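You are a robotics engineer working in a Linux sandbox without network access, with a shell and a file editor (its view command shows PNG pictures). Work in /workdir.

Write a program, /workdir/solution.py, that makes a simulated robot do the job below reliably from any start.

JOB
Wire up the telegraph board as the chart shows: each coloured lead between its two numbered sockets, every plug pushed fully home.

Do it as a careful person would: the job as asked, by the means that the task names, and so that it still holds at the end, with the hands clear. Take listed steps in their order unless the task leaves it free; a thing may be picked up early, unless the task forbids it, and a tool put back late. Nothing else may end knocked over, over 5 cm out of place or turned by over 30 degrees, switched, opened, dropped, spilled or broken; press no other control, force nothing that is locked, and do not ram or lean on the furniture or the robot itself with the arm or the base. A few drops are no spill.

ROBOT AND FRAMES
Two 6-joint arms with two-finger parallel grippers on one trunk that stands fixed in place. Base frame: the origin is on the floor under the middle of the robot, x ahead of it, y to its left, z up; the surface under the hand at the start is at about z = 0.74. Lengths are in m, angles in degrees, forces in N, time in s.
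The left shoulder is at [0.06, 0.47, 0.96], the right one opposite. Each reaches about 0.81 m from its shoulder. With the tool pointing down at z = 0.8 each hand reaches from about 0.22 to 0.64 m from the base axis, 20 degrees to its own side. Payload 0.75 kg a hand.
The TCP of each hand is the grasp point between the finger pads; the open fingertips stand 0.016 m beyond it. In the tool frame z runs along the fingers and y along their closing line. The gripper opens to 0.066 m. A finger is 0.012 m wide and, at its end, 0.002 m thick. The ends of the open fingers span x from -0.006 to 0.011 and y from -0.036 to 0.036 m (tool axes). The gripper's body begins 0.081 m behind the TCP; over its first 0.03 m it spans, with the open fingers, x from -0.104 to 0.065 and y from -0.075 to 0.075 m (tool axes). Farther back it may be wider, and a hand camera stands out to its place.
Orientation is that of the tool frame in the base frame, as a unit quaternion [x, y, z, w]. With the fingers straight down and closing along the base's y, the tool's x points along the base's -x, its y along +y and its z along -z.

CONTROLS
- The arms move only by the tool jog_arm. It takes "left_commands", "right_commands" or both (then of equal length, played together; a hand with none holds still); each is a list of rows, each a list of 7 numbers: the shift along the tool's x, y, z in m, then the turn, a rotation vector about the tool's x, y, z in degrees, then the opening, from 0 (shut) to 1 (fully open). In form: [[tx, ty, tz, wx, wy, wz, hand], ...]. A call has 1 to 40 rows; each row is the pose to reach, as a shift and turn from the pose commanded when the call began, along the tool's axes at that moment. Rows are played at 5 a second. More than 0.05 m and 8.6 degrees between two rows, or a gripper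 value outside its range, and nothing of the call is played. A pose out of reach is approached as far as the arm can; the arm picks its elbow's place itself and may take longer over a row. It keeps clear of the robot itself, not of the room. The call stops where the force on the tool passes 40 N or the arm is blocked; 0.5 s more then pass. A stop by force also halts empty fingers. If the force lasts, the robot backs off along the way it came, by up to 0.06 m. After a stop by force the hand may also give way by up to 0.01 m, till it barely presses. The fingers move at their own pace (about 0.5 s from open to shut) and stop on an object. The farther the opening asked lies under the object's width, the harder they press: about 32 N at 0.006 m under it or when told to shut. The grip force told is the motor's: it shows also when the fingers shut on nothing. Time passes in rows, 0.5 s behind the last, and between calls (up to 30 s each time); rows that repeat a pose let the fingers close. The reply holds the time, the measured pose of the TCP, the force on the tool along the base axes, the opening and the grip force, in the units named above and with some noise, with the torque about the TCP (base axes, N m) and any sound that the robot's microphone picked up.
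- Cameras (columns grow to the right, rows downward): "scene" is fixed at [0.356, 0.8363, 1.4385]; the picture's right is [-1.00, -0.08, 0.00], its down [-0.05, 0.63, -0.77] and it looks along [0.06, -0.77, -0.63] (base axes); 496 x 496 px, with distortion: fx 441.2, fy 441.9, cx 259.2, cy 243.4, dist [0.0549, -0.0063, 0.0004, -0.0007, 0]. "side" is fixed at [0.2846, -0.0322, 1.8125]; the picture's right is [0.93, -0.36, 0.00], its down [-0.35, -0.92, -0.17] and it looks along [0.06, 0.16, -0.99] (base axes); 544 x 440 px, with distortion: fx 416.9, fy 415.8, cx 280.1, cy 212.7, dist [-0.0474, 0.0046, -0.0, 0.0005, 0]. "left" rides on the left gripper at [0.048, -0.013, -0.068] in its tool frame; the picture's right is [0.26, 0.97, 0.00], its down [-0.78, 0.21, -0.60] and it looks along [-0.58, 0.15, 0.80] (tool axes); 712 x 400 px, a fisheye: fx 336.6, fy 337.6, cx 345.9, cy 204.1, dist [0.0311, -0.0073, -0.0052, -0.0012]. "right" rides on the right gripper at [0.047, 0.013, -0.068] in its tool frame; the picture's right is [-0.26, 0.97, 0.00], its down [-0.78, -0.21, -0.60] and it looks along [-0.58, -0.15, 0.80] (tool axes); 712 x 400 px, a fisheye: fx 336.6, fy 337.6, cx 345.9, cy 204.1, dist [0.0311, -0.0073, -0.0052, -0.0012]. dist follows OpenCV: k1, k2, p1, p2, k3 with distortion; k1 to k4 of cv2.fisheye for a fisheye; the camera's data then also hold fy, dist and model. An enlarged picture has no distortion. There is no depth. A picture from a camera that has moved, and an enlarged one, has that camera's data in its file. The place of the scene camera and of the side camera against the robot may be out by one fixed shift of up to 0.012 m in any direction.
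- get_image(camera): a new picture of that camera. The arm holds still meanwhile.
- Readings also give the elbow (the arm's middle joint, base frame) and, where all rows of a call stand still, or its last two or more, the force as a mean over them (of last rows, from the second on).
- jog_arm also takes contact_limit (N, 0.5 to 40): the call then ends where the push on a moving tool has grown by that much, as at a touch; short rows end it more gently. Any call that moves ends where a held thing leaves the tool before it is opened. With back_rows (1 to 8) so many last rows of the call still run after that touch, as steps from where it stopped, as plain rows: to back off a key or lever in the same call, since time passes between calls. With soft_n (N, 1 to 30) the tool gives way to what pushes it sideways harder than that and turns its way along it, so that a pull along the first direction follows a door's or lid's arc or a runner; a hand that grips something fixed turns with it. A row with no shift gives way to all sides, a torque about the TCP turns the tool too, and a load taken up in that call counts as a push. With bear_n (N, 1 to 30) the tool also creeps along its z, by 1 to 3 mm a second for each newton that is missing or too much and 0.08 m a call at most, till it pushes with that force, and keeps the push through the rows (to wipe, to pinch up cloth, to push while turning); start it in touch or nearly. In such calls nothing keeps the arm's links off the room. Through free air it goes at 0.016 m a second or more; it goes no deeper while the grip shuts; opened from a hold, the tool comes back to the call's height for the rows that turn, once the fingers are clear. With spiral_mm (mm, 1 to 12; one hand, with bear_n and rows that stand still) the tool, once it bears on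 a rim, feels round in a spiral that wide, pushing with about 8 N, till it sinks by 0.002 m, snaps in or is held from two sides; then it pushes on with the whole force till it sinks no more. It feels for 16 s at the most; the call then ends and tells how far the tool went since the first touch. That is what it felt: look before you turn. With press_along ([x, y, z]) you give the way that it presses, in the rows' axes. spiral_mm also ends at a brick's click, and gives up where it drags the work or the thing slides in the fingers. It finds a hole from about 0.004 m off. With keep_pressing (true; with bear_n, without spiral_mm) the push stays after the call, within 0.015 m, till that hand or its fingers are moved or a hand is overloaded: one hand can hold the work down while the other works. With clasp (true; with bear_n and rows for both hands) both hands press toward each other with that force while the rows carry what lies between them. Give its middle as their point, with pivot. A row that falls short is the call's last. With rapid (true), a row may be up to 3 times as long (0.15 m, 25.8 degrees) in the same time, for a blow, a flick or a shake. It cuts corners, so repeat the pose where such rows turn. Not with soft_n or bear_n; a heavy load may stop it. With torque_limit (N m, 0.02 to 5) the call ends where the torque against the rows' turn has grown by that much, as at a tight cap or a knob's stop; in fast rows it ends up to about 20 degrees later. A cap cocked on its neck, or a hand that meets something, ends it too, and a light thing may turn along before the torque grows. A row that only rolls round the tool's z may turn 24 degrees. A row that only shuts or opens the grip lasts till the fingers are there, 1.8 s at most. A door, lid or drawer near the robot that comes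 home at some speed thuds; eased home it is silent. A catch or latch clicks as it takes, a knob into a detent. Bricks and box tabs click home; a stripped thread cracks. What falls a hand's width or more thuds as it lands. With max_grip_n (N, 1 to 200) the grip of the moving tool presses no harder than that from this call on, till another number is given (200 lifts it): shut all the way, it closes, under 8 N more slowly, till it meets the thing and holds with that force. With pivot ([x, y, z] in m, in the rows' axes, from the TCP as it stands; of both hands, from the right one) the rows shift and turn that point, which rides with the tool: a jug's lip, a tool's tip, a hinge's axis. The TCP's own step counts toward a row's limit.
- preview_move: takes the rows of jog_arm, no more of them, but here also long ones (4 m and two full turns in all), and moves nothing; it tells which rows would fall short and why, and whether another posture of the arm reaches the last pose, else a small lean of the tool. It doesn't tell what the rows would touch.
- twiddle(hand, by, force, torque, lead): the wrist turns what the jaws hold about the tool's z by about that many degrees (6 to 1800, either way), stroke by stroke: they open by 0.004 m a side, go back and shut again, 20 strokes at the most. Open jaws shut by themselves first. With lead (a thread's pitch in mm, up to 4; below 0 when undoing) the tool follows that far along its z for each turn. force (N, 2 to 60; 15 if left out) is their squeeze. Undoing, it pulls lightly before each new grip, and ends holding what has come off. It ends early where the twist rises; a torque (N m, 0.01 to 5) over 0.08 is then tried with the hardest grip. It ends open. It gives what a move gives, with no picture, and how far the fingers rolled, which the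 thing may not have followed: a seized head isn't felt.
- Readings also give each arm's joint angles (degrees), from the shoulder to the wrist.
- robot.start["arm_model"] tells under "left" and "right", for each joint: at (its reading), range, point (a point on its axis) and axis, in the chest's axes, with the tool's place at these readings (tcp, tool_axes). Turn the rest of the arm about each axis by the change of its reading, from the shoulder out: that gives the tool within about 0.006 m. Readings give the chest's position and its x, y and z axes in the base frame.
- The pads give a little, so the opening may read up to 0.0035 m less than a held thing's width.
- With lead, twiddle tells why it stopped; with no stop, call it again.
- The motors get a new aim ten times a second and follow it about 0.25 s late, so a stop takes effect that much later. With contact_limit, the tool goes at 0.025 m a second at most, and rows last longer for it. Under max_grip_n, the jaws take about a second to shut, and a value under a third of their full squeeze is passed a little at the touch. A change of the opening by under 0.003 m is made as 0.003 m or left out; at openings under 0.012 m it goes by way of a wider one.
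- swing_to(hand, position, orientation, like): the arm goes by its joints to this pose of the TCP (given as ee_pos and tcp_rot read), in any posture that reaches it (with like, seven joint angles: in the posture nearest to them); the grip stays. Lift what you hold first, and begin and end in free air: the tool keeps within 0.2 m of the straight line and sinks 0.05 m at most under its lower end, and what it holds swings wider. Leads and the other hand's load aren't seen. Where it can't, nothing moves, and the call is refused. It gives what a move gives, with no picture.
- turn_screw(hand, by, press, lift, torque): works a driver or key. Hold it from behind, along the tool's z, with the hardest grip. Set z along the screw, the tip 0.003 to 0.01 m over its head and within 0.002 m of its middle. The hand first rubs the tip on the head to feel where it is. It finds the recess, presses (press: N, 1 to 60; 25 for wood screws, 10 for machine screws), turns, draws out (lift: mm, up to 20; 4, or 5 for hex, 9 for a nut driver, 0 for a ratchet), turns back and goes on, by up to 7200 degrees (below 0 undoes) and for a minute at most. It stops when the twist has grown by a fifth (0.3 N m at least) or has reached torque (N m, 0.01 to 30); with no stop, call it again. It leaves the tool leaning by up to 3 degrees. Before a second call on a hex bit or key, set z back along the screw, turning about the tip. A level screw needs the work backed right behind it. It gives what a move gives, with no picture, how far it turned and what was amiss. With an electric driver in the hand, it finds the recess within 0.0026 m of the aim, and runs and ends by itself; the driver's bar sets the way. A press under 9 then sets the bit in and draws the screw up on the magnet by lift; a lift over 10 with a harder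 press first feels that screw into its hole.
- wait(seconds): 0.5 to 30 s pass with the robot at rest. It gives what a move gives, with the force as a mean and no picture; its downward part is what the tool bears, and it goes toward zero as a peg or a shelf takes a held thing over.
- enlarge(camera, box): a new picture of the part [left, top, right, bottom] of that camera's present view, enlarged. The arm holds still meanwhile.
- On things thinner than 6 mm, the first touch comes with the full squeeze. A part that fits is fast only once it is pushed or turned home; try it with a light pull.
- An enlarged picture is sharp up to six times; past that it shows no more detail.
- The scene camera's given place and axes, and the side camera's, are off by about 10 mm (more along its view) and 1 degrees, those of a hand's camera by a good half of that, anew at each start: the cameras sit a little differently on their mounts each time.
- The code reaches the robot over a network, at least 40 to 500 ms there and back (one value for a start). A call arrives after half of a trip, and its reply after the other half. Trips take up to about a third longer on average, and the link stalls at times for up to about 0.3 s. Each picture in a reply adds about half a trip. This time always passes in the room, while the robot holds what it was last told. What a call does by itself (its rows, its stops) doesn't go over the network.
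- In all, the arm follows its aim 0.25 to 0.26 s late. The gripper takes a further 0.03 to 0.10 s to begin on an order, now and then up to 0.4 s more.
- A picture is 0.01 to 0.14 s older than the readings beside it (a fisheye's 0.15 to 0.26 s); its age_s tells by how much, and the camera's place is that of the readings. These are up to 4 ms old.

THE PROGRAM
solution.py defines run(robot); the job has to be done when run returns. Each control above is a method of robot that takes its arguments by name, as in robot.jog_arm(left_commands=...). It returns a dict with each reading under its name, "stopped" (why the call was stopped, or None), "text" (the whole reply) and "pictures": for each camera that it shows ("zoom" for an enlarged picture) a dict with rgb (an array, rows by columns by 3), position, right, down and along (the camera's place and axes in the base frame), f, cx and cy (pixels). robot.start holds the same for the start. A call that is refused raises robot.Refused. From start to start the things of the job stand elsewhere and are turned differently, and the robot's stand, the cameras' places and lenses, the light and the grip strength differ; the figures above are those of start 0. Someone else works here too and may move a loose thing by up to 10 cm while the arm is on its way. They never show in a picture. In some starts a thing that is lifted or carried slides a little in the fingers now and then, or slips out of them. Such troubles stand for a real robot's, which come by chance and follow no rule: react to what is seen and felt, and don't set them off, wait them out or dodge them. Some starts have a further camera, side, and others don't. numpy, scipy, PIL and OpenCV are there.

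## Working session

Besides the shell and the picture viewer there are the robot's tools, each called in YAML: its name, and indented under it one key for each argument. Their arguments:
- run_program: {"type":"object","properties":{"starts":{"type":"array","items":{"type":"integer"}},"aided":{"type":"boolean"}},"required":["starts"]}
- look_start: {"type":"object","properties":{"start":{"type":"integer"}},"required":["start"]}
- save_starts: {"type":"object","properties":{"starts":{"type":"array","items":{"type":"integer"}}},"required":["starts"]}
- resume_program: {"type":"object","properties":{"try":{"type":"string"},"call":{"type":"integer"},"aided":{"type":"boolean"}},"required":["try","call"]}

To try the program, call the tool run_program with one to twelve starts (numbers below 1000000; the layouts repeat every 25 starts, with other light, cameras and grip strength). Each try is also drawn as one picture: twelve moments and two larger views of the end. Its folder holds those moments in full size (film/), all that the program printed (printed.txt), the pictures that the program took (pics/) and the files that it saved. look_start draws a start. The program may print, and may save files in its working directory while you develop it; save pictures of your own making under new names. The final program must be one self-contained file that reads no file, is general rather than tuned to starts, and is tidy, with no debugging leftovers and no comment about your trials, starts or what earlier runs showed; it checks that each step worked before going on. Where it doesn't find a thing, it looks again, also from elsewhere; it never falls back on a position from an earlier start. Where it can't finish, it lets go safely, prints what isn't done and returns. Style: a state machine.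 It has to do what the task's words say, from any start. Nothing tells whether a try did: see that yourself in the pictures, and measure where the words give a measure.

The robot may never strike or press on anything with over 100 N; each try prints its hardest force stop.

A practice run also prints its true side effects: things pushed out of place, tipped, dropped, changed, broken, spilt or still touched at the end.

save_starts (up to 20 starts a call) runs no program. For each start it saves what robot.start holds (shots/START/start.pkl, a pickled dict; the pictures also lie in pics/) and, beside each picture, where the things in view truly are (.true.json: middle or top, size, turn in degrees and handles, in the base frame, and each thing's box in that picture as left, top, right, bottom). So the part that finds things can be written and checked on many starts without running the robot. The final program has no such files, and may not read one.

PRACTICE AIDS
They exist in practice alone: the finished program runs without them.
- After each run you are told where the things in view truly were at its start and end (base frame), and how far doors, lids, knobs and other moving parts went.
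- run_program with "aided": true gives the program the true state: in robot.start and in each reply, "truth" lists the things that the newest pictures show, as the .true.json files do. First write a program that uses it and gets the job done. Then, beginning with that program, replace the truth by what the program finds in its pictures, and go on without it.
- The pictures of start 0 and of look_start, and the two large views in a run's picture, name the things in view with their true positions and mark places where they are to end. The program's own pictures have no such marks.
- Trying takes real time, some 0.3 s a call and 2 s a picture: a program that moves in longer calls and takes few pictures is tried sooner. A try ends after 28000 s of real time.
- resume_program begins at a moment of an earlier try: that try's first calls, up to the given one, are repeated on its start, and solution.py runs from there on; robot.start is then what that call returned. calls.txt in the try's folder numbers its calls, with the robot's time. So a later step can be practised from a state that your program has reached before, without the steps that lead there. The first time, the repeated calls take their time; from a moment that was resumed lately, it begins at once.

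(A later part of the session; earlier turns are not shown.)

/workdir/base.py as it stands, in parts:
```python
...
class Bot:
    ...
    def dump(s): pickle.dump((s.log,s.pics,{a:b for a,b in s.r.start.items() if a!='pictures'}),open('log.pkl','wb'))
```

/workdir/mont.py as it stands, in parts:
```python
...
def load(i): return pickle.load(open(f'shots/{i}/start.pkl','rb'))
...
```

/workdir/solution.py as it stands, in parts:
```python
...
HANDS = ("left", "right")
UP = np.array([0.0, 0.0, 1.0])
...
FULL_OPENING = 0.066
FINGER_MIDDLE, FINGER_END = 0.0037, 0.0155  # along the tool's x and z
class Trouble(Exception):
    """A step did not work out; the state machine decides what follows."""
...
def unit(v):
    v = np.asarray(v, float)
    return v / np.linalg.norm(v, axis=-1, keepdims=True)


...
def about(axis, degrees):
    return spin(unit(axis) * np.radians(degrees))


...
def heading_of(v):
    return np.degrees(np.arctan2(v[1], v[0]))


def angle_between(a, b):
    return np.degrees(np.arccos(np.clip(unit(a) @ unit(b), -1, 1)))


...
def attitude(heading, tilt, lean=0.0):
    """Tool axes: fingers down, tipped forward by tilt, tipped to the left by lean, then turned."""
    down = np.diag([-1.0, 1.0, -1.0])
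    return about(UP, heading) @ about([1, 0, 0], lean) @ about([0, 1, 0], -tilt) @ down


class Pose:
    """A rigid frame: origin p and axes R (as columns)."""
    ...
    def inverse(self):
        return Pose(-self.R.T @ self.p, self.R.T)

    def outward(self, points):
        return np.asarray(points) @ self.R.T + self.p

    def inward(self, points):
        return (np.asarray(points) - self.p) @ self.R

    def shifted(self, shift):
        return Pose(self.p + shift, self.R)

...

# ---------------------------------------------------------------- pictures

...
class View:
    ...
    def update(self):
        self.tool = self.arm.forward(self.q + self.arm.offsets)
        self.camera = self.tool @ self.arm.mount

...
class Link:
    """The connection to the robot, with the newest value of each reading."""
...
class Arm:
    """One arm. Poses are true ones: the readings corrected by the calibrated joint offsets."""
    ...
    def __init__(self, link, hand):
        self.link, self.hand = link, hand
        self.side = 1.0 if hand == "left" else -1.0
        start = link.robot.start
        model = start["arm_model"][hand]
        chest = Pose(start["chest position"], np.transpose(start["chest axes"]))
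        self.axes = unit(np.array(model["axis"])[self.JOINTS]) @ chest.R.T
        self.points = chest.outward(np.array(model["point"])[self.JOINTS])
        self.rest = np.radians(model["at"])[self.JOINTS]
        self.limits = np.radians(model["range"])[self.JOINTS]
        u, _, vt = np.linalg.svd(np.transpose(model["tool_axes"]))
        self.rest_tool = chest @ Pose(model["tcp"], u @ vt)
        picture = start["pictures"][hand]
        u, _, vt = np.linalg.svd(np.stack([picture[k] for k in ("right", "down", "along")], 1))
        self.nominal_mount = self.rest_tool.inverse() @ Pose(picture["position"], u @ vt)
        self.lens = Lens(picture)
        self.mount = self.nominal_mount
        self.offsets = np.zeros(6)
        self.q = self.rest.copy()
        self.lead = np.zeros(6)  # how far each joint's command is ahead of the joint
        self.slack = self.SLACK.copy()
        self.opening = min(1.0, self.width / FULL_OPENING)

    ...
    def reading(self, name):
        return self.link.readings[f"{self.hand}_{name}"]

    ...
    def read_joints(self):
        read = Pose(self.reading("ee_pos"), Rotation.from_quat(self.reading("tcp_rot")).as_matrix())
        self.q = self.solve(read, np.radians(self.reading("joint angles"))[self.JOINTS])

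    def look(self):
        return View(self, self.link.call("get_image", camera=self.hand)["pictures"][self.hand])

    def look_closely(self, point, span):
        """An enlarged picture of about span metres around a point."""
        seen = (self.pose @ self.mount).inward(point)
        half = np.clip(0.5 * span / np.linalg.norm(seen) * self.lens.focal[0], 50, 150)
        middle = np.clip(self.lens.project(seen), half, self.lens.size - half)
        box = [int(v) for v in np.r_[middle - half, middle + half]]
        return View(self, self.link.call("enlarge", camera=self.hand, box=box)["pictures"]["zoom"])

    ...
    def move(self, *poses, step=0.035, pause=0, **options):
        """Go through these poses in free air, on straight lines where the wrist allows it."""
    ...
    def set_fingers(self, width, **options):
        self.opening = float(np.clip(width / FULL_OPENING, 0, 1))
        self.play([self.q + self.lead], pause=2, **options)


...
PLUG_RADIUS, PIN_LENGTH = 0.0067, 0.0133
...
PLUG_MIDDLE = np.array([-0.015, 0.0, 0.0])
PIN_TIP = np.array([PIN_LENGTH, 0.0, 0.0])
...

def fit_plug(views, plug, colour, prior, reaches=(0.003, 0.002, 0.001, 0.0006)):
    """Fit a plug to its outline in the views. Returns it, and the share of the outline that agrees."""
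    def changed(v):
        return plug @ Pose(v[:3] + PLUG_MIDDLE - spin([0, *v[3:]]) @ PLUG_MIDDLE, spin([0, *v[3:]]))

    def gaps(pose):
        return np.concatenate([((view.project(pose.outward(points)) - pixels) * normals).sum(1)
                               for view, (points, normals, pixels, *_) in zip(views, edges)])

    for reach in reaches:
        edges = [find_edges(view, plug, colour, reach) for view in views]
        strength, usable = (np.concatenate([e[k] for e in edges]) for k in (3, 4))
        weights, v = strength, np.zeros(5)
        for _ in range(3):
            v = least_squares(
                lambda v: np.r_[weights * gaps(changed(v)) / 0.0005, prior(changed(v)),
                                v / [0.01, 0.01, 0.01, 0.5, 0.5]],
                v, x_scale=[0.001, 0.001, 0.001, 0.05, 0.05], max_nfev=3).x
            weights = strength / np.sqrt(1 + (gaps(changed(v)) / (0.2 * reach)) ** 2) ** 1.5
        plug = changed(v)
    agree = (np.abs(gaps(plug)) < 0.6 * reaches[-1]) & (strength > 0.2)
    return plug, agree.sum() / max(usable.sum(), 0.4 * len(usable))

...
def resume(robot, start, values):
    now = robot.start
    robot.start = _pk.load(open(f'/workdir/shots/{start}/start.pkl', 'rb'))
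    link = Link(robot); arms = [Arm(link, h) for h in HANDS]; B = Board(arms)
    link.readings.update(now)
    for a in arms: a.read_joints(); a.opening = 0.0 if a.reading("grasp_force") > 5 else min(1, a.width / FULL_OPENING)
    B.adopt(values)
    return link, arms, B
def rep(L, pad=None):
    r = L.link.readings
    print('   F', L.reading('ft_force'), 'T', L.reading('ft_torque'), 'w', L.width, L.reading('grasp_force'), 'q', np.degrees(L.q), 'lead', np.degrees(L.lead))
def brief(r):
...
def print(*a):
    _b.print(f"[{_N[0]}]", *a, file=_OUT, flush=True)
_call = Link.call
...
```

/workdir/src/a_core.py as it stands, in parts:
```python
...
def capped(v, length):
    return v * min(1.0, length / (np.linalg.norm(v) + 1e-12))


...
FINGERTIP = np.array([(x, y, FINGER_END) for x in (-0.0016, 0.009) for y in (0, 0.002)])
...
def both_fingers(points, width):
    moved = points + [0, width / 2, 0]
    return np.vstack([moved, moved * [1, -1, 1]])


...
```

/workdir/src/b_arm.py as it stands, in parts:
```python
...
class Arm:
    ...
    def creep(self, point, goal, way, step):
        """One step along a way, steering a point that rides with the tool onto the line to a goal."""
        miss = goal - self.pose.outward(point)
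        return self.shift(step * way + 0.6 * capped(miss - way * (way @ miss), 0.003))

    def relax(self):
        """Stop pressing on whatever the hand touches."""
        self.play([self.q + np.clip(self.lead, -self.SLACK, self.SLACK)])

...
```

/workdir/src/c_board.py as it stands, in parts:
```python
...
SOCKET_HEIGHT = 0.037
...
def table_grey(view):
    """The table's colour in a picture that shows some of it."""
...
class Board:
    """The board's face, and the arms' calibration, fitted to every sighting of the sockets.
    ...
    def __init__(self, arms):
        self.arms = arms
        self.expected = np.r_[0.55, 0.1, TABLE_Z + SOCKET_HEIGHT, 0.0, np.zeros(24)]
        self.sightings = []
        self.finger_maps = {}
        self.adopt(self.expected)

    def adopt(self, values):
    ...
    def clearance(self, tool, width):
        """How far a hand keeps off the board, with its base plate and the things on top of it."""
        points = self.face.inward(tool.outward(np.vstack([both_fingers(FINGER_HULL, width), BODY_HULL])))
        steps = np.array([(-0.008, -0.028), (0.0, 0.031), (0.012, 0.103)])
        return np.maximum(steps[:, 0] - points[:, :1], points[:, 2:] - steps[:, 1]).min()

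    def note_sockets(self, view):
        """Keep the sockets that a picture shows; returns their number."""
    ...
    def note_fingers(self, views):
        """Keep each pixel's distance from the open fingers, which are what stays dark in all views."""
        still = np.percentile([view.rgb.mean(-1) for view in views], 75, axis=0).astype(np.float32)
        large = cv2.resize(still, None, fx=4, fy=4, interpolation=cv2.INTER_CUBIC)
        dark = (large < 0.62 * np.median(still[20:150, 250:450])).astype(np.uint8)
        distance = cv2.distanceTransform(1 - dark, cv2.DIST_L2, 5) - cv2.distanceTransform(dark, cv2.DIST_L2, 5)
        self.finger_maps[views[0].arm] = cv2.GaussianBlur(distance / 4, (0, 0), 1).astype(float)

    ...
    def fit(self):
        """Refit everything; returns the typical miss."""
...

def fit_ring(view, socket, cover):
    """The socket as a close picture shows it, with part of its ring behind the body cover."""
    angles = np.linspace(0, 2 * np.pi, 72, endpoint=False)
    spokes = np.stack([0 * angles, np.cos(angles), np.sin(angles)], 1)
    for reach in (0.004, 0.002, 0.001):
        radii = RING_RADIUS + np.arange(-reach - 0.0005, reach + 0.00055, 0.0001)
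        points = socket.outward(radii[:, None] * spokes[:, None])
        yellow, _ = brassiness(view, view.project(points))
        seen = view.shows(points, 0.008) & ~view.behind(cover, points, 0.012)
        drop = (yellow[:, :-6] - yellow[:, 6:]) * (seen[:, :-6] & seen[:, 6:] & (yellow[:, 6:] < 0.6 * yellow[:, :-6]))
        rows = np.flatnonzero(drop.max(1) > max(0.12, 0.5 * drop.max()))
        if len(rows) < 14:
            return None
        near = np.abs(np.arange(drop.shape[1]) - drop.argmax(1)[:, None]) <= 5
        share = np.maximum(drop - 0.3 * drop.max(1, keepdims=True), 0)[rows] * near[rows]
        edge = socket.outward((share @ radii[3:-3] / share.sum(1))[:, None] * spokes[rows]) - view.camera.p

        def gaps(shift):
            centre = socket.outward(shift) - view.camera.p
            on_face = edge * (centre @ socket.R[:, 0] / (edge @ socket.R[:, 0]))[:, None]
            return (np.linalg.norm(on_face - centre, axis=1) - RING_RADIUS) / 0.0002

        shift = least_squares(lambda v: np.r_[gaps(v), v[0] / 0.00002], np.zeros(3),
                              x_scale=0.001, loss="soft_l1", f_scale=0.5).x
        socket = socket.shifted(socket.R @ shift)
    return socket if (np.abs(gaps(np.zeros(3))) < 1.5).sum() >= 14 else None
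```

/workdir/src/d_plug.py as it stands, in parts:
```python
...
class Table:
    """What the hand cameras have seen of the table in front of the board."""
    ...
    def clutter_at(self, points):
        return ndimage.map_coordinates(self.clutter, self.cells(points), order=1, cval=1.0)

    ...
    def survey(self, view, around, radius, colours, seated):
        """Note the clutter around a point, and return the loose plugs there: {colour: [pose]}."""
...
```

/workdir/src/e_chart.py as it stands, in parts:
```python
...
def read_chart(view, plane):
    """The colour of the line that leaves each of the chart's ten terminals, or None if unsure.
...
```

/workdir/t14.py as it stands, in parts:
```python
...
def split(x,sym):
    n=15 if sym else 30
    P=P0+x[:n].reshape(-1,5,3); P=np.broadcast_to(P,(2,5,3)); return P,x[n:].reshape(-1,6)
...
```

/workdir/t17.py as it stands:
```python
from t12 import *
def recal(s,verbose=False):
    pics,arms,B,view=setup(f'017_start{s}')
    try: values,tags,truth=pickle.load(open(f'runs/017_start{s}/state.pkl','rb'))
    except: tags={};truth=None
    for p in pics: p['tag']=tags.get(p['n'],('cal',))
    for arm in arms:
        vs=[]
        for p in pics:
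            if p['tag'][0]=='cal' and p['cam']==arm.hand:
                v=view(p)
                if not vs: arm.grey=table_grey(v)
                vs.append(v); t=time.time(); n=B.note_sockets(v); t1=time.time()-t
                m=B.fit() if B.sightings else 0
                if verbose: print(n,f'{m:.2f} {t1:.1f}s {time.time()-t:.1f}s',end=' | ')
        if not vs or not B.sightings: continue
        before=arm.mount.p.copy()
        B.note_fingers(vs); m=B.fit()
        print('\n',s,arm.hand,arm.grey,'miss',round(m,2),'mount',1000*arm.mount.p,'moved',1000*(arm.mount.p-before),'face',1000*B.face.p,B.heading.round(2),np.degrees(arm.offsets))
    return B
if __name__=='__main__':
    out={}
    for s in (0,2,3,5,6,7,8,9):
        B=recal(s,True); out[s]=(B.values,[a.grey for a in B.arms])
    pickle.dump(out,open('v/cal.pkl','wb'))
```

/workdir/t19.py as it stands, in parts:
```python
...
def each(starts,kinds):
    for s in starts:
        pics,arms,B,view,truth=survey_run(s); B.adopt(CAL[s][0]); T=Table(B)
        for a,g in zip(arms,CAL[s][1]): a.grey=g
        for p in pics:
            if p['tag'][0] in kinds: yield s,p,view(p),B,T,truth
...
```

```bash
cd /workdir && cat > src/f_plan.py <<'E'


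# ---------------------------------------------------------------- planning

GRASP_WIDTH, VIEW_WIDTH = 0.028, 0.05
GRIP_POINT = np.array([-0.0145, 0.0, 0.0])  # on the plug's axis
PAD_END = np.array([FINGER_MIDDLE, 0.0, FINGER_END])
HOVER, CARRY_HEIGHT, STANDOFF = 0.04, 0.07, 0.02
TILTS = (22, 28, 15, 35)

Grip = namedtuple("Grip", "arm tilt lean turn")  # with a turn of 180 the hand faces the plug's cord
Plan = namedtuple("Plan", "cost plug grip socket spot")  # to a socket, or else to a spot on the table


def grasp_pose(grip, plug, point=GRIP_POINT, width=GRASP_WIDTH):
    """The tool's pose around a lying plug, with the fingertips just off the table."""
    R = attitude(heading_of(plug.R[:, 0]) + grip.turn, grip.tilt, grip.lean)
    lowest = ((both_fingers(FINGERTIP, width) - PAD_END) @ R[2]).min()
    depth = (0.0005 - PLUG_RADIUS - lowest) / R[2, 2]
    return Pose(plug.outward(point) + depth * R[:, 2] - R @ PAD_END, R)


def drawn_back(tool, distance):
    return tool.shifted(-distance * tool.R[:, 2])


def squeezed(held):
    """A plug's pose in the tool's frame once the pads have centred it and lined it up."""
    x, y = unit(held.R[:, 0] * [1, 0, 1]), np.array([0.0, 1.0, 0.0])
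    R = np.stack([x, y, np.cross(x, y)], 1)
    return Pose(held.outward(GRIP_POINT) * [1, 0, 1] - R @ GRIP_POINT, R)


def usual_hold(tilt):
    plug = Pose(np.zeros(3), np.eye(3))
    return squeezed(grasp_pose(Grip(None, tilt, 0, 0), plug).inverse())


def socket_pose(socket, held, lean, gap, rise=0.0):
    """The tool's pose that has a held plug in line with a socket, a gap short of home."""
    return socket @ Pose([-gap, 0, rise], about([1, 0, 0], lean)) @ held.inverse()


class Planner:
    """Chooses hands, grips and places by what the arms can reach and what is in the way."""

    def __init__(self, board, table):
        self.board, self.table = board, table
        self.approaches = {}

    def vantage(self, arm, target, distance, tilts=(-5, 5, -15, 15, 25, 35), sight=PAD_END):
        """A pose whose camera sees a target from this distance, in line with a point of the tool."""
        for tilt, heading in itertools.product(tilts, (0, -20, -40, -60)):
            R = attitude(heading * arm.side, tilt)
            pose = Pose(target - R @ (arm.mount.p + distance * unit(sight - arm.mount.p)), R)
            if arm.ease(pose) > 0.3 and self.board.clearance(pose, FULL_OPENING) > 0.02:
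                return pose
        return None

    def approach(self, arm, held, index):
        """The cost of bringing a held plug to a socket, and the lean to do it with."""
        options = [(np.inf, 0)]
        for lean in range(-25, 26, 5):
            poses = [socket_pose(self.board.socket(index), held, lean, *where)
                     for where in ((0, 0), (-0.012, 0), (0.06, 0.033))]
            ease = min(map(arm.ease, poses))
            if ease > 0.1 and self.board.clearance(poses[0], GRASP_WIDTH) > 0.004:
                options.append((3 * (1 - ease) ** 2 + (lean / 20) ** 2, lean))
        return min(options)

    def usual_approach(self, arm, tilt, index):
        if (arm, tilt, index) not in self.approaches:
            self.approaches[arm, tilt, index] = self.approach(arm, usual_hold(tilt), index)
        return self.approaches[arm, tilt, index]

    def grip_cost(self, grip, plug):
        tool = grasp_pose(grip, plug)
        ease = grip.arm.ease(tool)
        if ease < 0.1 or grip.arm.ease(drawn_back(tool, HOVER)) < 0.1:
            return np.inf
        if self.board.clearance(tool, GRASP_WIDTH) < 0.004:
            return np.inf
        return 1.5 * (1 - ease) ** 2 + 0.03 * abs(grip.tilt - TILTS[0]) + 0.12 * abs(grip.lean) + grip.turn / 180

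    def clutter_cost(self, plug, point=GRIP_POINT, width=GRASP_WIDTH):
        """How much lies where the fingers would come down and shut beside a plug."""
        aside = np.arange(0.0095, width / 2 + 0.004, 0.001)
        zone = np.stack(np.meshgrid(np.linspace(-0.007, 0.007, 8), np.r_[aside, -aside], 0), -1)
        return np.sort(self.table.clutter_at(plug.outward(point + zone)), axis=None)[-6:].mean()

    def finger_places(self, plug):
        """Where along a lying plug to take it, and with which opening."""
        options = [(GRIP_POINT + [shift, 0, 0], width, 40 * abs(shift) + 30 * (GRASP_WIDTH - width))
                   for shift in (0, -0.003, 0.003, -0.006, -0.009) for width in (GRASP_WIDTH, 0.023, 0.019)]
        return min(options, key=lambda option: option[2] + self.clutter_cost(plug, *option[:2]))[:2]

    def direct(self, plug, sockets, partner=None, leans=(0, -5, 5, -10, 10)):
        """The best plan that takes a plug straight to one of these sockets, or None."""
        plans = []
        for arm, tilt, index in itertools.product(self.board.arms, TILTS, sockets):
            cost = self.usual_approach(arm, tilt, index)[0] + drag_cost(self.board.socket(index).p, partner)
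            if cost < np.inf:
                grips = [Grip(arm, tilt, lean, 0) for lean in leans]
                plans += [Plan(cost + self.grip_cost(grip, plug), plug, grip, index, None) for grip in grips]
        return cheapest(plans)

    def relay(self, plug, sockets, anchor, partner=None, grips=None):
        """The best plan that lays a plug down where it can be taken to one of these sockets, or None."""
        if grips is None:
            grips = itertools.starmap(Grip, itertools.product(
                self.board.arms, (*TILTS, 5), (0, -5, 5, -10, 10, -15, 15), (0, 180)))
            grips = sorted(((self.grip_cost(grip, plug), grip) for grip in grips), key=lambda pair: pair[0])
            grips = [pair for pair in grips if pair[0] < np.inf][:10]
        bed = np.stack(np.meshgrid(np.arange(-0.045, 0.02, 0.003), np.arange(-0.015, 0.016, 0.003), 0), -1)
        spots = []
        for x, y, heading in itertools.product(np.arange(-0.2, -0.06, 0.02), np.arange(-0.4, 0.41, 0.02), (-30, 0, 30)):
            spot = self.board.face @ Pose([x, y, PLUG_RADIUS - SOCKET_HEIGHT], about(UP, heading))
            if anchor is None or np.linalg.norm(spot.outward(PLUG_TAIL) - anchor) < CORD_LENGTH - 0.06:
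                spots.append((3 * self.clutter_cost(spot) + 10 * self.table.clutter_at(spot.outward(bed)).mean()
                              + 3 * np.linalg.norm(spot.p - plug.p) + abs(heading) / 100 + 10 * max(0, -0.15 - x)
                              + drag_cost(spot.p, partner), spot))
        best = None
        for cost, spot in sorted(spots, key=lambda pair: pair[0]):
            if best and cost >= best.cost:
                break
            plan = cheapest(Plan(cost + own + self.grip_cost(grip, spot), plug, grip, None, spot) for own, grip in grips)
            if plan and not (best and plan.cost >= best.cost):
                onward = self.direct(spot, sockets, leans=(0,))
                rest = onward.cost if onward else 12 + 20 * abs(spot.p[1])
                best = cheapest(filter(None, [best, plan._replace(cost=plan.cost + rest)]))
        return best


def drag_cost(place, partner):
    """The cost of pulling a lead's other, loose plug about."""
    return 0.0 if partner is None else 6 * max(0.0, np.linalg.norm(place - partner) - 0.15)


def cheapest(plans):
    return min((plan for plan in plans if plan.cost < np.inf), key=lambda plan: plan.cost, default=None)
E
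cat > src/g_job.py <<'E'


# ---------------------------------------------------------------- the job

LEAD_ORDER = ("white", "red", "green", "yellow", "blue")
MOST_SETBACKS = 10


class Job:
    """The state machine. Each state is a method that returns the next state, or None at the end."""

    def __init__(self, robot):
        self.link = Link(robot)
        self.arms = [Arm(self.link, hand) for hand in HANDS]
        self.board = Board(self.arms)
        self.table = Table(self.board)
        self.planner = Planner(self.board, self.table)
        self.arm = None  # the arm at work; the other one is parked
        self.wiring = []  # each socket's colour
        self.seated = {}  # for each socket whose plug is home: the arm and pose to look at it with
        self.colour = self.plan = self.held = None
        self.setbacks = Counter()
        self.inspections = 0

    def run(self):
        state = self.calibrate
        while state:
            try:
                state = state()
            except Trouble as trouble:
                print(f"{state.__name__}: {trouble}")
                self.setbacks[self.colour] += 1
                if state == self.finish:
                    break
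                state = self.finish if self.setbacks[self.colour] > MOST_SETBACKS + 3 else self.recover
        self.report()

    # states

    def calibrate(self):
        """Find the board, and fit each arm and its camera to views of the sockets and the fingers."""
        for arm in self.arms:
            if arm in self.board.finger_maps:
                continue
            self.use(arm)
            arm.opening = 1.0
            views = [self.first_sight(arm)]
            for depth, y, z, heading, tilt, lean in (
                    (0.17, 0.10, 0.90, -25, 30, 10), (0.10, 0.06, 0.83, 20, 35, 0), (0.09, 0.18, 0.84, -30, 12, -15),
                    (0.18, 0.22, 0.86, -5, 30, 15), (0.10, 0.30, 0.84, -40, 22, 0), (0.09, 0.27, 0.86, 15, 20, 15),
                    (0.14, 0.15, 0.95, -60, 15, 0), (0.14, 0.12, 0.88, 45, 20, -10), (0.06, 0.17, 0.81, 0, 22, 0)):
                pose = Pose([self.board.face.p[0] - depth, arm.side * (y - 0.03) + 0.03, z],
                            attitude(self.board.heading + arm.side * heading, tilt, arm.side * lean))
                if arm.ease(pose) > 0 and self.board.clearance(pose, FULL_OPENING) > 0.012:
                    arm.move(pose, pause=2)
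                    views.append(arm.look())
                    if self.board.note_sockets(views[-1]):
                        self.board.fit()
            self.board.note_fingers(views)
            if self.board.fit() > 2:
                self.board.forget()
                raise Trouble("the views of the board do not agree")
        return self.study_chart

    def study_chart(self):
        for arm in sorted(self.arms, key=lambda arm: arm is not self.arm):
            for y, sight, distance in itertools.product((0.05, -0.03, 0.12), (0.02, 0.0), (0.5, 0.58)):
                plane = self.board.face @ Pose([0.26, y, 0.12], np.eye(3))
                pose = self.planner.vantage(arm, plane.p, distance, (55, 45, 35), PAD_END + [sight, 0, 0])
                if pose:
                    self.use(arm).opening = 1.0
                    arm.move(pose, pause=2)
                    self.wiring = read_chart(arm.look(), plane)
                    if self.wiring:
                        return self.choose_lead
        raise Trouble("the chart could not be read")

    def choose_lead(self):
        for self.colour in LEAD_ORDER:
            if self.free_sockets() and self.setbacks[self.colour] <= MOST_SETBACKS:
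                return self.find_plug
        self.colour = None
        return self.inspect

    def find_plug(self):
        """Look for a loose plug of the lead, where one was seen last and then everywhere, and plan its way."""
        for place in self.search_places():
            plugs = self.look_at(place)
            if not plugs:
                continue
            self.plan = self.make_plan(plugs)
            if self.plan and self.plan.spot:
                self.look_at(self.plan.spot.outward(PLUG_MIDDLE), self.plan.grip.arm)
                self.plan = self.make_plan(plugs)
            if self.plan:
                return self.pick_up
        raise Trouble(f"no {self.colour} plug was found within reach")

    def pick_up(self):
        grip = self.plan.grip
        arm, plug = self.use(grip.arm), self.plan.plug
        arm.opening = VIEW_WIDTH / FULL_OPENING
        for _ in range(3):
            tool = grasp_pose(grip, plug)
            if self.planner.grip_cost(grip, plug) == np.inf:
                raise Trouble("the plug does not lie as planned")
            arm.move(drawn_back(tool, HOVER + 0.03), drawn_back(tool, HOVER), pause=1)
            middle = plug.outward(PLUG_MIDDLE)
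            found = self.table.survey(arm.look_closely(middle, 0.1), middle, 0.06, [self.colour], self.seated)
            if not found[self.colour]:
                raise Trouble("the plug is not under the hand")
            plug = min(found[self.colour], key=lambda other: np.linalg.norm(other.outward(PLUG_MIDDLE) - middle))
            wanted = grasp_pose(grip, plug)
            if (np.linalg.norm(drawn_back(wanted, HOVER).p - arm.pose.p) < 0.012
                    and angle_between(wanted.R[:, 1], arm.pose.R[:, 1]) < 5):
                break
        else:
            raise Trouble("the hand does not get in line with the plug")
        point, width = self.planner.finger_places(plug)
        arm.opening = width / FULL_OPENING
        self.lower(grasp_pose(grip, plug, point, width))
        self.grasp(plug)
        self.lift()
        return self.lay_down if self.plan.spot else self.insert

    def lay_down(self):
        arm, tool = self.arm, grasp_pose(self.plan.grip, self.plan.spot)
        self.check_hold()
        arm.move(tool.shifted(UP * (CARRY_HEIGHT - PLUG_RADIUS)), drawn_back(tool, 0.03), drawn_back(tool, 0.015))
        self.lower(tool, 0.008)
        self.let_go()
        self.table.last_seen[self.colour].insert(0, self.plan.spot.outward(PLUG_MIDDLE))
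        self.setbacks[self.colour] += 0.5
        return self.choose_lead

    def insert(self):
        """Bring the plug before its socket, measure both in one picture and push; if it jams, aim anew."""
        arm, index = self.arm, self.plan.socket
        socket, lean = self.board.socket(index), self.planner.approach(arm, self.held, index)[1]
        gap = PIN_LENGTH + STANDOFF
        arm.move(socket_pose(socket, self.held, lean, gap + 0.027, CARRY_HEIGHT - SOCKET_HEIGHT))
        for y, z in ((0, 0), (0, 0), (0, 1.5), (0, -1.5), (1.5, 0), (-1.5, 0), (0, 3), (0, -3)):
            for _ in range(3):
                arm.move(*(socket_pose(socket, self.held, lean, gap + more) for more in (0.018, 0)), step=0.012, pause=1)
                socket = self.measure(socket)
                plug = socket.inverse() @ arm.pose @ self.held
                if angle_between(plug.R[:, 0], [1, 0, 0]) < 3 and np.linalg.norm(plug.outward(PIN_TIP)[1:]) < 0.005:
                    break
            if self.push(socket, np.array([0, y, z]) / 1000):
                self.socket = socket
                self.let_go()
                return self.confirm
        raise Trouble(f"the pin does not find socket {index + 1}")

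    def confirm(self):
        """Check in a picture that the plug is home; if it stands out, take it again and push on."""
        arm, index = self.arm, self.plan.socket
        for _ in range(3):
            socket, gap = self.gap_at(index, self.socket)
            if gap < 0.002:
                self.seated[index] = arm, arm.pose, socket
                return self.choose_lead
            if gap > PIN_LENGTH:
                break
            plug, held = socket @ Pose([-gap, 0, 0], np.eye(3)), usual_hold(self.plan.grip.tilt)
            tool = socket_pose(socket, held, self.planner.approach(arm, held, index)[1], gap + 0.004)
            arm.opening = GRASP_WIDTH / FULL_OPENING
            arm.move(drawn_back(tool, HOVER), drawn_back(tool, 0.025))
            self.lower(tool)
            self.grasp(plug)
            self.push(socket, np.zeros(3))
            self.let_go()
        raise Trouble(f"the plug is not home in socket {index + 1}")

    def inspect(self):
        """Look at every plug once more, as the later leads may have pulled at it."""
        self.inspections += 1
        for index, (arm, pose, socket) in sorted(self.seated.items(), key=lambda item: (item[1][0] is not self.arm, item[0])):
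            self.use(arm).opening = VIEW_WIDTH / FULL_OPENING
            arm.move(pose.shifted(0.02 * UP), pose, pause=1)
            if self.gap_at(index, socket)[1] > 0.0025 and self.inspections <= 5:
                del self.seated[index]
                self.colour, self.socket = self.wiring[index], socket
                self.plan = Plan(0, None, Grip(arm, TILTS[1], 0, 0), index, None)
                return self.confirm
        return self.finish

    def recover(self):
        """Get the hand clear, and put down what it still holds."""
        arm = self.arm
        if self.held and arm.width > 0.008:
            arm.relax()
            if (arm.pose @ self.held).p[2] > self.board.table + 0.02:
                arm.move(arm.pose.shifted(-0.02 * self.board.face.R[:, 0]), step=0.01)
            self.lift()
            self.plan = self.planner.relay(arm.pose @ self.held, self.free_sockets(), self.anchor(),
                                           grips=[(0.0, self.plan.grip)]) or self.plan._replace(spot=self.plan.plug)
            return self.lay_down
        if arm:
            self.let_go()
        if len(self.board.finger_maps) < 2 or not self.wiring:
            return self.calibrate if self.setbacks[None] < 3 else self.finish
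        return self.choose_lead

    def finish(self):
        if self.held:
            self.let_go()
        self.use(None)

    def report(self):
        if not self.wiring:
            print("Not done: no lead is wired, as the board or the chart was not found.")
        for index, colour in enumerate(self.wiring or []):
            if index not in self.seated:
                print(f"Not done: socket {index + 1} lacks its {colour} plug.")

    # looking

    def first_sight(self, arm):
        """Look for the row of sockets from afar, from one place after another."""
        for x, z, heading, tilt in ((0.32, 0.97, 0, 32), (0.32, 0.97, 8, 24), (0.30, 1.0, -8, 38),
                                    (0.27, 1.02, 15, 30), (0.27, 1.02, -15, 22), (0.27, 0.94, 0, 42)):
            pose = Pose([x, 0.04 + 0.08 * arm.side, z], attitude(heading, tilt))
            if arm.ease(pose) > 0:
                arm.move(pose, pause=2)
                view = arm.look()
                arm.grey = table_grey(view)
                if self.board.note_sockets(view):
                    self.board.fit()
                    return view
        raise Trouble(f"the {arm.hand} camera does not find the board")

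    def free_sockets(self):
        return [index for index, colour in enumerate(self.wiring) if colour == self.colour and index not in self.seated]

    def anchor(self):
        """Where the cord leaves the lead's seated plug, if one is seated."""
        return next((self.board.socket(index).outward(PLUG_TAIL)
                     for index in self.seated if self.wiring[index] == self.colour), None)

    def search_places(self):
        anchor = self.anchor()
        known = list(self.table.last_seen[self.colour])
        grid = [self.board.face.outward([x, y, PLUG_RADIUS - SOCKET_HEIGHT])
                for x in (-0.1, -0.19) for y in np.arange(-0.42, 0.43, 0.105)]
        if anchor is not None:
            known = [anchor + capped(place - anchor, CORD_LENGTH) for place in known]
            grid = [place for place in grid if np.linalg.norm(place - anchor) < CORD_LENGTH + 0.08]
        start = known[0] if known else self.arm.pose.p
        pending = known + sorted(grid, key=lambda place: np.linalg.norm(place - start) - place[0])
        visited = []
        while pending:
            visited.append(pending.pop(0))
            yield visited[-1]
            pending = [place for place in self.table.last_seen[self.colour] + pending
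                       if all(np.linalg.norm(place - other) > 0.04 for other in visited)]

    def look_at(self, place, arm=None):
        """Survey the table around a place; returns the lead's loose plugs there."""
        arm = arm or max(self.arms, key=lambda arm: arm.side * place[1] + 0.1 * (arm is self.arm))
        pose = self.planner.vantage(arm, place, 0.25)
        if not pose:
            return []
        self.use(arm).opening = 1.0
        arm.move(pose, pause=1)
        colours = {colour for index, colour in enumerate(self.wiring) if index not in self.seated}
        return self.table.survey(arm.look(), place, 0.18, colours, self.seated)[self.colour]

    def make_plan(self, plugs):
        sockets, direct, relays = self.free_sockets(), [], []
        for plug in plugs:
            partner = next((place for place in self.table.last_seen[self.colour] if len(sockets) > 1
                            and np.linalg.norm(place - plug.outward(PLUG_MIDDLE)) > 0.01), None)
            plan = self.planner.direct(plug, sockets, partner)
            if plan:
                direct.append(plan)
            elif not direct:
                relays.append(self.planner.relay(plug, sockets, self.anchor(), partner))
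        return cheapest(plan._replace(cost=plan.cost + 2 * self.planner.clutter_cost(plan.plug))
                        for plan in direct or filter(None, relays))

    def measure(self, socket):
        """Measure the plug in the fingers and the socket before it; returns the socket."""
        arm, expected = self.arm, self.held
        self.check_hold()
        view = arm.look_closely((arm.pose @ expected).outward(0.2 * PIN_TIP), 0.085)

        def between_pads(plug):
            now = view.tool.inverse() @ plug
            shift = now.outward(GRIP_POINT) - expected.outward(GRIP_POINT)
            return [*(shift / [0.002, 0.0003, 0.002]), *(expected.R.T @ now.R[:, 0])[1:] / [0.01, 0.05]]

        plug, agreement = fit_plug(view, view.tool @ expected, self.colour, between_pads)
        if agreement < 0.5:
            raise Trouble("the plug does not sit in the fingers as it should")
        self.held = squeezed(view.tool.inverse() @ plug)
        return fit_ring(view, socket, plug.outward(PLUG_HULL)) or socket

    def gap_at(self, index, socket):
        """Look at a socket. Returns it, and how far its plug is from home: without end if there is none."""
        view = self.arm.look_closely(socket.outward(PLUG_MIDDLE), 0.085)
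        socket = fit_ring(view, socket, socket.outward(PLUG_HULL)) or socket

        def in_socket(plug):
            return [*socket.inward(plug.p)[1:] / 0.0001, *(socket.R.T @ plug.R[:, 0])[1:] / 0.03]

        fits = [fit_plug(view, socket @ Pose([-gap, 0, 0], np.eye(3)), self.wiring[index], in_socket)
                for gap in (0, 0.005, 0.01)]
        plug, agreement = max(fits, key=lambda fit: fit[1])
        return socket, -socket.inward(plug.p)[0] if agreement > 0.45 else np.inf

    # moving

    def use(self, arm):
        """Make an arm the one at work, and park the other."""
        for other in self.arms:
            if other is not arm and self.arm in (other, None):
                here = other.pose
                other.move(here.shifted(UP * max(0.0, 0.86 - here.p[2])),
                           Pose([0.33, other.side * 0.45, 1.0], attitude(0, 0)))
        self.arm = arm
        return arm

    def lower(self, tool, leeway=0.003):
        """Go along the fingers to a pose, in small steps at the end, and stop at a touch."""
        arm, way, goal = self.arm, tool.R[:, 2], tool.outward(PAD_END)
        left, lag = way @ (goal - arm.pose.outward(PAD_END)), 0.0
        for _ in range(10):
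            if left < 0.0007 or lag > 0.004:
                break
            step = left - 0.014 if left > 0.02 else min(left, 0.005)
            arm.creep(PAD_END, goal, way, step)
            before, left = left, way @ (goal - arm.pose.outward(PAD_END))
            lag = lag + step - (before - left) if before - left < 0.5 * step else 0.0
        if lag:
            arm.relax()
        if left > leeway:
            raise Trouble("something is in the fingers' way")

    def grasp(self, plug):
        self.arm.set_fingers(0)
        if not 0.0095 < self.arm.width < 2 * PLUG_RADIUS:
            raise Trouble(f"the fingers shut to {1000 * self.arm.width:.1f} mm, which is not a plug")
        self.held = squeezed(self.arm.pose.inverse() @ plug)

    def check_hold(self):
        if self.arm.width < 0.008:
            raise Trouble("the plug has left the fingers")

    def lift(self):
        """Raise the held plug and take it off the board, without stretching its cord."""
        arm, anchor = self.arm, self.anchor()
        tail = (arm.pose @ self.held).outward(PLUG_TAIL)
        goal = self.board.face.inward(tail)
        goal = self.board.face.outward([min(goal[0], -0.09), goal[1], CARRY_HEIGHT - SOCKET_HEIGHT])
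        if anchor is not None:
            goal = anchor + capped(goal - anchor, CORD_LENGTH - 0.04)
        arm.move(arm.pose.shifted(0.3 * (goal - tail) + 0.005 * UP), arm.pose.shifted(goal - tail), step=0.02)
        self.check_hold()

    def push(self, socket, aim):
        """Steer the pin into a socket and push until it snaps or goes no further; False if it jams outside."""
        arm, way = self.arm, socket.R[:, 0]
        tip, goal = self.held.outward(PIN_TIP), socket.outward(aim)
        lag, waits, inside = 0.0, 0, False
        for _ in range(40):
            now = socket.inward(arm.pose.outward(tip))
            if not inside and now[0] > 0.0045:
                inside, goal = True, arm.pose.outward(tip)
            if lag > (0.028 if inside else 0.008):
                break
            step = 0.003
            if -0.006 < now[0] < -0.0015 and np.linalg.norm(now[1:] - aim[1:]) > 0.0008 and waits < 4:
                step, waits = 0.0007, waits + 1
            heard = arm.creep(tip, goal, way, step)
            lag += step - (socket.inward(arm.pose.outward(tip))[0] - now[0])
            if "snap" in heard:
                arm.creep(tip, goal, way, 0.002)
                inside = True
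                break
        arm.relax()
        return inside

    def let_go(self):
        arm = self.arm
        if arm.opening == 0:
            arm.set_fingers(0.026)
        self.held = None
        arm.move(drawn_back(arm.pose, HOVER), step=0.015, pause=1)


def run(robot):
    Job(robot).run()
E
python3 - <<'E'
s=open('/workdir/src/c_board.py').read()
s=s.replace('''        self.sightings = []
        self.finger_maps = {}
        self.adopt(self.expected)
''','''        self.forget()

    def forget(self):
        self.sightings, self.finger_maps = [], {}
        self.adopt(self.expected)
''')
open('/workdir/src/c_board.py','w').write(s)
E
cat > src/z_dev.py <<'E'


# ================= development harness (not part of the final program)
import pickle as _pk, builtins as _b, time as _time, traceback as _tb, os as _os, sys as _sys
_LOG = []; _PICS = {}; _OUT = open("out.txt", "w"); _N = [0]; _SNAP = {}; _J = [None]; _NOTES = {}; _BASE = [0]
np.set_printoptions(precision=1, suppress=True, linewidth=200)
def _say(*a): _b.print(f"[{_N[0]}]", *a, file=_OUT, flush=True)
def print(*a):
    _say('!!', *a); _b.print(f"[{_N[0]}]", *a)
_call = Link.call
def _logged(self, name, **k):
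    r = _call(self, name, **k); _N[0] += 1
    _LOG.append((_N[0], name, k, {a: b for a, b in self.readings.items() if a not in ("pictures", "arm_model")}, r.get("heard"), _sys._getframe(2).f_code.co_name))
    if r.get("heard") and r["heard"] != "snap": _say("HEARD", r["heard"])
    for c, p in r["pictures"].items():
        _PICS[_N[0]] = dict({a: b for a, b in p.items() if a != "rgb"}, cam=k.get("camera"), box=k.get("box"))
    return r
Link.call = _logged
def _mm(v): return np.round(1000 * np.asarray(v), 1)
def _pl(p): return f"{_mm(p.outward(PLUG_MIDDLE)).round()} h{heading_of(p.R[:, 0]):.0f}" if p else None
def _hd(h): return f"{_mm(h.outward(GRIP_POINT))[[0, 2]]} p{np.degrees(np.arcsin(h.R[2, 0])):.1f}"
def _freeze(j):
    def A(a): return a and a.hand
    plan = j.plan and tuple(j.plan._replace(grip=(A(j.plan.grip.arm), *j.plan.grip[1:]), plug=_P(j.plan.plug), spot=_P(j.plan.spot)))
    return dict(values=j.board.values, arm=A(j.arm), wiring=j.wiring, colour=j.colour, plan=plan, held=_P(j.held), socket=_P(getattr(j, 'socket', None)),
                seated={k: (A(a), _P(p), _P(s)) for k, (a, p, s) in j.seated.items()}, setbacks=dict(j.setbacks), last={k: list(v) for k, v in j.table.last_seen.items()},
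                arms=[(a.grey, a.lead, a.opening) for a in j.arms], clutter=(j.table.clutter * 255).astype(np.uint8)[::2, ::2], ncal=len(j.board.finger_maps))
def _P(p): return p and (p.p, p.R)
def _thaw(j, d):
    def A(h): return h and j.arms[HANDS.index(h)]
    def P(p): return p and Pose(*p)
    j.board.adopt(d['values']); j.arm = A(d['arm']); j.wiring = d['wiring']; j.colour = d['colour']; j.held = P(d['held']); j.socket = P(d['socket'])
    if d['plan']: c, plug, g, s, spot = d['plan']; j.plan = Plan(c, P(plug), Grip(A(g[0]), *g[1:]), s, P(spot))
    j.seated = {k: (A(a), P(p), P(s)) for k, (a, p, s) in d['seated'].items()}; j.setbacks = Counter(d['setbacks']); j.table.last_seen = d['last']
    for a, (g, l, o) in zip(j.arms, d['arms']): a.grey, a.lead, a.opening = g, l, o
    j.table.clutter = cv2.resize(d['clutter'], j.table.SIZE[::-1]).astype(np.float32) / 255
    j.board.finger_maps = {a: None for a in j.arms[:d['ncal']]}
def _wrap(owner, name, after=None, before=None):
    f = getattr(owner, name) if not isinstance(owner, dict) else owner[name]
    def g(*a, **k):
        memo = before(*a, **k) if before else None
        r = f(*a, **k)
        if after: after(r, memo, *a, **k)
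        return r
    g.__name__ = name
    if isinstance(owner, dict): owner[name] = g
    else: setattr(owner, name, g)
class _Stop(Exception): pass
def _state(name):
    def before(j):
        _SNAP[_N[0]] = name, _freeze(j)
        if _DEV.get('stop') and _DEV['stop'](j, name): raise _Stop()
        if name in ('pick_up', 'lay_down'):
            p = j.plan; g = p.grip
            _say(name, j.colour, g.arm.hand, g[1:], _pl(p.plug), '->', p.socket + 1 if p.spot is None else _pl(p.spot), f'cost {p.cost:.1f}')
        elif name == 'study_chart':
            _say('face', _mm(j.board.face.p), round(j.board.heading, 2), [(_mm(a.mount.p), np.degrees(a.offsets)) for a in j.arms])
        elif name in ('recover', 'inspect', 'finish'): _say(name)
    _wrap(Job, name, None, before)
for _n in 'calibrate study_chart choose_lead find_plug pick_up lay_down insert confirm inspect recover finish'.split(): _state(_n)
_LAST = {}
def _fitted(r, m, view, guess, colour, prior):
    _LAST.setdefault('fits', []).append(r); _NOTES.setdefault(_N[0], []).append((prior.__name__, colour, _P(guess), _P(r[0]), r[1]))
_wrap(globals(), 'fit_plug', _fitted)
def _ring(r, m, view, socket, cover):
    _LAST['ring'] = r and _mm(socket.inward(r.p)); _NOTES.setdefault(_N[0], []).append(('ring', None, _P(socket), _P(r), 0))
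_wrap(globals(), 'fit_ring', _ring)
_wrap(Job, 'measure', lambda r, m, j, s: _say('  measure', _hd(m), '->', _hd(j.held), f"ag {_LAST['fits'][-1][1]:.2f} ring", _LAST['ring'], 'tip', _mm(r.inward((j.arm.pose @ j.held).outward(PIN_TIP)))), lambda j, s: j.held)
_wrap(Job, 'gap_at', lambda r, m, j, i, s: _say('  gap', i + 1, _mm(r[1]), 'ag', [round(float(f[1]), 2) for f in _LAST['fits'][-3:]], 'ring', _LAST['ring']))
_wrap(Job, 'grasp', lambda r, m, j, plug: _say('  grasp w', j.arm.width, j.arm.reading('grasp_force'), 'off', _mm(m.outward(GRIP_POINT)), 'plug dz', _mm(plug.outward(PLUG_MIDDLE)[2] - j.board.table - PLUG_RADIUS), 'open', _mm(_LAST['open'])),
      lambda j, plug: (_LAST.update(open=j.arm.width), j.arm.pose.inverse() @ plug)[1])
_TR = []
def _creep(r, m, arm, point, goal, way, step): _TR.append((step, arm.pose.outward(point), r, np.array(arm.reading('ft_force')), goal, way))
_wrap(Arm, 'creep', _creep)
def _pushed(r, m, j, socket, aim):
    T = np.array([socket.inward(t[1]) for t in _TR]); sent = m + np.cumsum([t[0] for t in _TR]); lag = sent - T[:, 0]
    k = np.argmin(np.abs(T[:, 0] + 0.0005)); snap = [i for i, t in enumerate(_TR) if 'snap' in t[2]]; i = snap[0] if snap else -1; mid = np.argmin(np.abs(T[:, 0] - 0.008))
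    _say('  push', j.plan.socket + 1, 'aim', _mm(aim[1:]), 'IN' if r else 'JAM', 'n', len(T), 'entry', _mm(T[k]), 'lag', _mm(lag[k]), 'mid', _mm(T[mid]), 'SNAP' if snap else 'nosnap', _mm(T[i]), 'lag', _mm(lag[i]), 'F', _TR[-1][3], round(float(np.linalg.norm(_TR[-1][3]))))
    _NOTES.setdefault(_N[0], []).append(('push', T, lag, [t[3] for t in _TR], r))
_wrap(Job, 'push', _pushed, lambda j, socket, aim: (_TR.clear(), socket.inward((j.arm.pose @ j.held).outward(PIN_TIP))[0])[1])
def _lowered(r, m, j, *a):
    if _DEV.get('lower'): _say('  lower', [(float(_mm(t[0])), float(_mm(t[5] @ (t[4] - t[1])))) for t in _TR])
_wrap(Job, 'lower', _lowered, lambda j, *a: _TR.clear())
def run(robot):
    t = _time.process_time(); first = None
    try:
        if 'arm_model' not in robot.start:
            now = robot.start; src = _DEV['resume']
            old = _pk.load(open(f'/workdir/runs/{src[0]}/log.pkl', 'rb'))
            robot.start = old['start']; j = Job(robot); j.link.readings.update(now)
            name, d = old['snap'][src[1]]; _thaw(j, d); _N[0] = src[1]
            for a in j.arms: a.read_joints()
            j.calibrate = getattr(j, src[2] if len(src) > 2 else name)
            if _DEV.get('prepare'): _DEV['prepare'](j)
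        else: j = Job(robot)
        _J[0] = j; j.run()
    except _Stop: pass
    except Exception:
        _say(_tb.format_exc()); _b.print(_tb.format_exc()[-1200:])
    finally:
        _say("cpu", _time.process_time() - t, 'seated', sorted(k + 1 for k in _J[0].seated), 't', _J[0].link.readings['t'])
        st = dict(robot.start); st['pictures'] = {h: dict(st['pictures'][h], rgb=np.zeros(st['pictures'][h]['rgb'].shape[:2], bool)) for h in HANDS}
        _pk.dump(dict(log=_LOG, pics=_PICS, start=st, snap=_SNAP, notes=_NOTES), open("log.pkl", "wb"))
E
cat > mk.sh <<'E'
cd /workdir; (cat src/[a-w]_*.py; echo; echo "_DEV = dict($1)"; cat src/z_dev.py) > solution.py; python3 -c "import ast;ast.parse(open('solution.py').read())"
E
sh mk.sh "lower=1, stop=lambda j,n: len(j.seated)>=2 or sum(j.setbacks.values())>4"; python3 -m pyflakes solution.py 2>/dev/null | head
cat > t22.py <<'E'
from t19 import *
for s,p,v,B,T,truth in each((0,),('chart',)):
    P=Planner(B,T)
    for a in B.arms:
        for tilt in TILTS: print(a.hand,tilt,[(round(float(c),1),l) for c,l in (P.usual_approach(a,tilt,k) for k in range(10))])
    for t in truth:
        R=about(UP,t['yaw']+90); plug=Pose(np.array(t['centre'])+0.013*R[:,0],R); plug.p[2]=B.table+PLUG_RADIUS
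        socks={'red':[1,4],'blue':[5,8],'green':[7,9],'yellow':[3,6],'white':[0,2]}[t['name'].split()[0]]
        for k in socks:
            t0=time.time(); pl=P.direct(plug,[k]) or P.relay(plug,[k],None)
            print(t['name'],t['centre'],k+1,round(pl.cost,1),pl.grip.arm.hand,pl.grip[1:],pl.spot and (pl.spot.p,heading_of(pl.spot.R[:,0])),round(time.time()-t0,1))
    for a in B.arms:
      for y, sight, distance in itertools.product((0.05,), (0.02, 0.0), (0.5, 0.58)):
        q=P.vantage(a,B.face.outward([0.26,y,0.12]),distance,(55,45,35),PAD_END+[sight,0,0]); print(q and (q.p,q.R[:,2]))
    break
E
python3 t22.py
```

```text
left 22 [(0.0, 0), (0.0, 0), (0.0, 0), (0.0, 0), (0.0, 0), (0.2, 0), (inf, 0), (inf, 0), (inf, 0), (inf, 0)]
left 28 [(0.3, 10), (0.1, 5), (0.0, 0), (0.0, 0), (0.0, 0), (0.0, 0), (2.0, -15), (inf, 0), (inf, 0), (inf, 0)]
left 15 [(inf, 0), (inf, 0), (inf, 0), (inf, 0), (inf, 0), (inf, 0), (inf, 0), (inf, 0), (inf, 0), (inf, 0)]
left 35 [(0.6, 15), (0.2, 10), (0.1, 5), (0.0, 0), (0.0, 0), (0.0, 0), (1.2, -20), (inf, 0), (inf, 0), (inf, 0)]
right 22 [(inf, 0), (inf, 0), (inf, 0), (inf, 0), (inf, 0), (inf, 0), (inf, 0), (0.6, 0), (0.0, 0), (0.0, 0)]
right 28 [(inf, 0), (inf, 0), (inf, 0), (inf, 0), (inf, 0), (inf, 0), (0.8, 15), (0.1, 5), (0.0, 0), (0.0, 0)]
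right 15 [(inf, 0), (inf, 0), (inf, 0), (inf, 0), (inf, 0), (inf, 0), (inf, 0), (inf, 0), (inf, 0), (inf, 0)]
right 35 [(inf, 0), (inf, 0), (inf, 0), (inf, 0), (inf, 0), (inf, 0), (0.6, 15), (0.0, 0), (0.0, 0), (0.0, 0)]
red plug [0.415, 0.289, 0.746] 2 0.0 left (22, 0, 0) None 0.0
red plug [0.415, 0.289, 0.746] 5 0.0 left (22, 0, 0) None 0.0
red plug [0.443, 0.241, 0.747] 2 0.0 left (22, 0, 0) None 0.0
red plug [0.443, 0.241, 0.747] 5 0.0 left (22, 0, 0) None 0.0
blue plug [0.397, -0.15, 0.746] 6 3.2 right (22, 0, 0) (array([ 0.4 , -0.02,  0.75]), np.float64(-0.10703230450837557)) 2.3
blue plug [0.397, -0.15, 0.746] 9 0.0 right (22, 0, 0) None 0.0
blue plug [0.39, -0.205, 0.746] 6 3.4 right (22, 0, 0) (array([ 0.4 , -0.02,  0.75]), np.float64(-0.10703230450837557)) 3.0
blue plug [0.39, -0.205, 0.746] 9 0.0 right (22, 0, 0) None 0.0
green plug [0.479, 0.151, 0.746] 8 3.3 left (22, 0, 0) (array([0.4 , 0.02, 0.75]), np.float64(-0.10703230450837557)) 2.5
green plug [0.479, 0.151, 0.746] 10 3.1 left (22, 0, 0) (array([ 0.42, -0.  ,  0.75]), np.float64(-0.10703230450837557)) 1.5
green plug [0.456, 0.1, 0.746] 8 3.2 left (22, 0, 0) (array([0.4 , 0.02, 0.75]), np.float64(-0.10703230450837557)) 1.8
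green plug [0.456, 0.1, 0.746] 10 2.9 left (22, 0, 0) (array([ 0.42, -0.  ,  0.75]), np.float64(-0.10703230450837557)) 0.9
yellow plug [0.352, 0.402, 0.747] 4 1.7 left (22, 10, 0) None 0.0
yellow plug [0.352, 0.402, 0.747] 7 5.6 left (5, 0, 0) (array([0.4 , 0.4 , 0.75]), np.float64(29.892967695491624)) 8.8
yellow plug [0.345, 0.347, 0.747] 4 1.3 left (22, 10, 0) None 0.0
yellow plug [0.345, 0.347, 0.747] 7 3.5 left (28, 10, 0) None 0.0
white plug [0.463, -0.032, 0.746] 1 1.7 left (22, -10, 0) None 0.0
white plug [0.463, -0.032, 0.746] 3 1.5 left (35, -5, 0) None 0.0
white plug [0.458, -0.088, 0.746] 1 2.9 right (22, 0, 0) (array([ 0.42, -0.  ,  0.75]), np.float64(-0.10703230450837557)) 1.0
white plug [0.458, -0.088, 0.746] 3 2.9 right (22, 0, 0) (array([ 0.42, -0.  ,  0.75]), np.float64(-0.10703230450837557)) 0.9
(array([0.41, 0.09, 1.04]), array([ 0.82,  0.  , -0.57]))
(array([0.34, 0.08, 1.06]), array([ 0.82,  0.  , -0.57]))
(array([0.39, 0.1 , 0.94]), array([ 0.82,  0.  , -0.57]))
(array([0.31, 0.09, 0.95]), array([ 0.82,  0.  , -0.57]))
(array([0.42, 0.09, 1.04]), array([ 0.77,  0.28, -0.57]))
(array([0.34, 0.08, 1.07]), array([ 0.77,  0.28, -0.57]))
(array([0.4 , 0.07, 0.95]), array([ 0.77,  0.28, -0.57]))
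(array([0.32, 0.06, 0.96]), array([ 0.77,  0.28, -0.57]))
```

```bash
cd /workdir && sed -i 's/^TILTS = .*/TILTS = (22, 28, 18, 35)/' src/f_plan.py && sed -i 's/(\*TILTS, 5)/(*TILTS, 8)/' src/f_plan.py && sh mk.sh "lower=1, stop=lambda j,n: len(j.seated)>=4 or sum(j.setbacks.values())>5"
```

```text
(no output)
```

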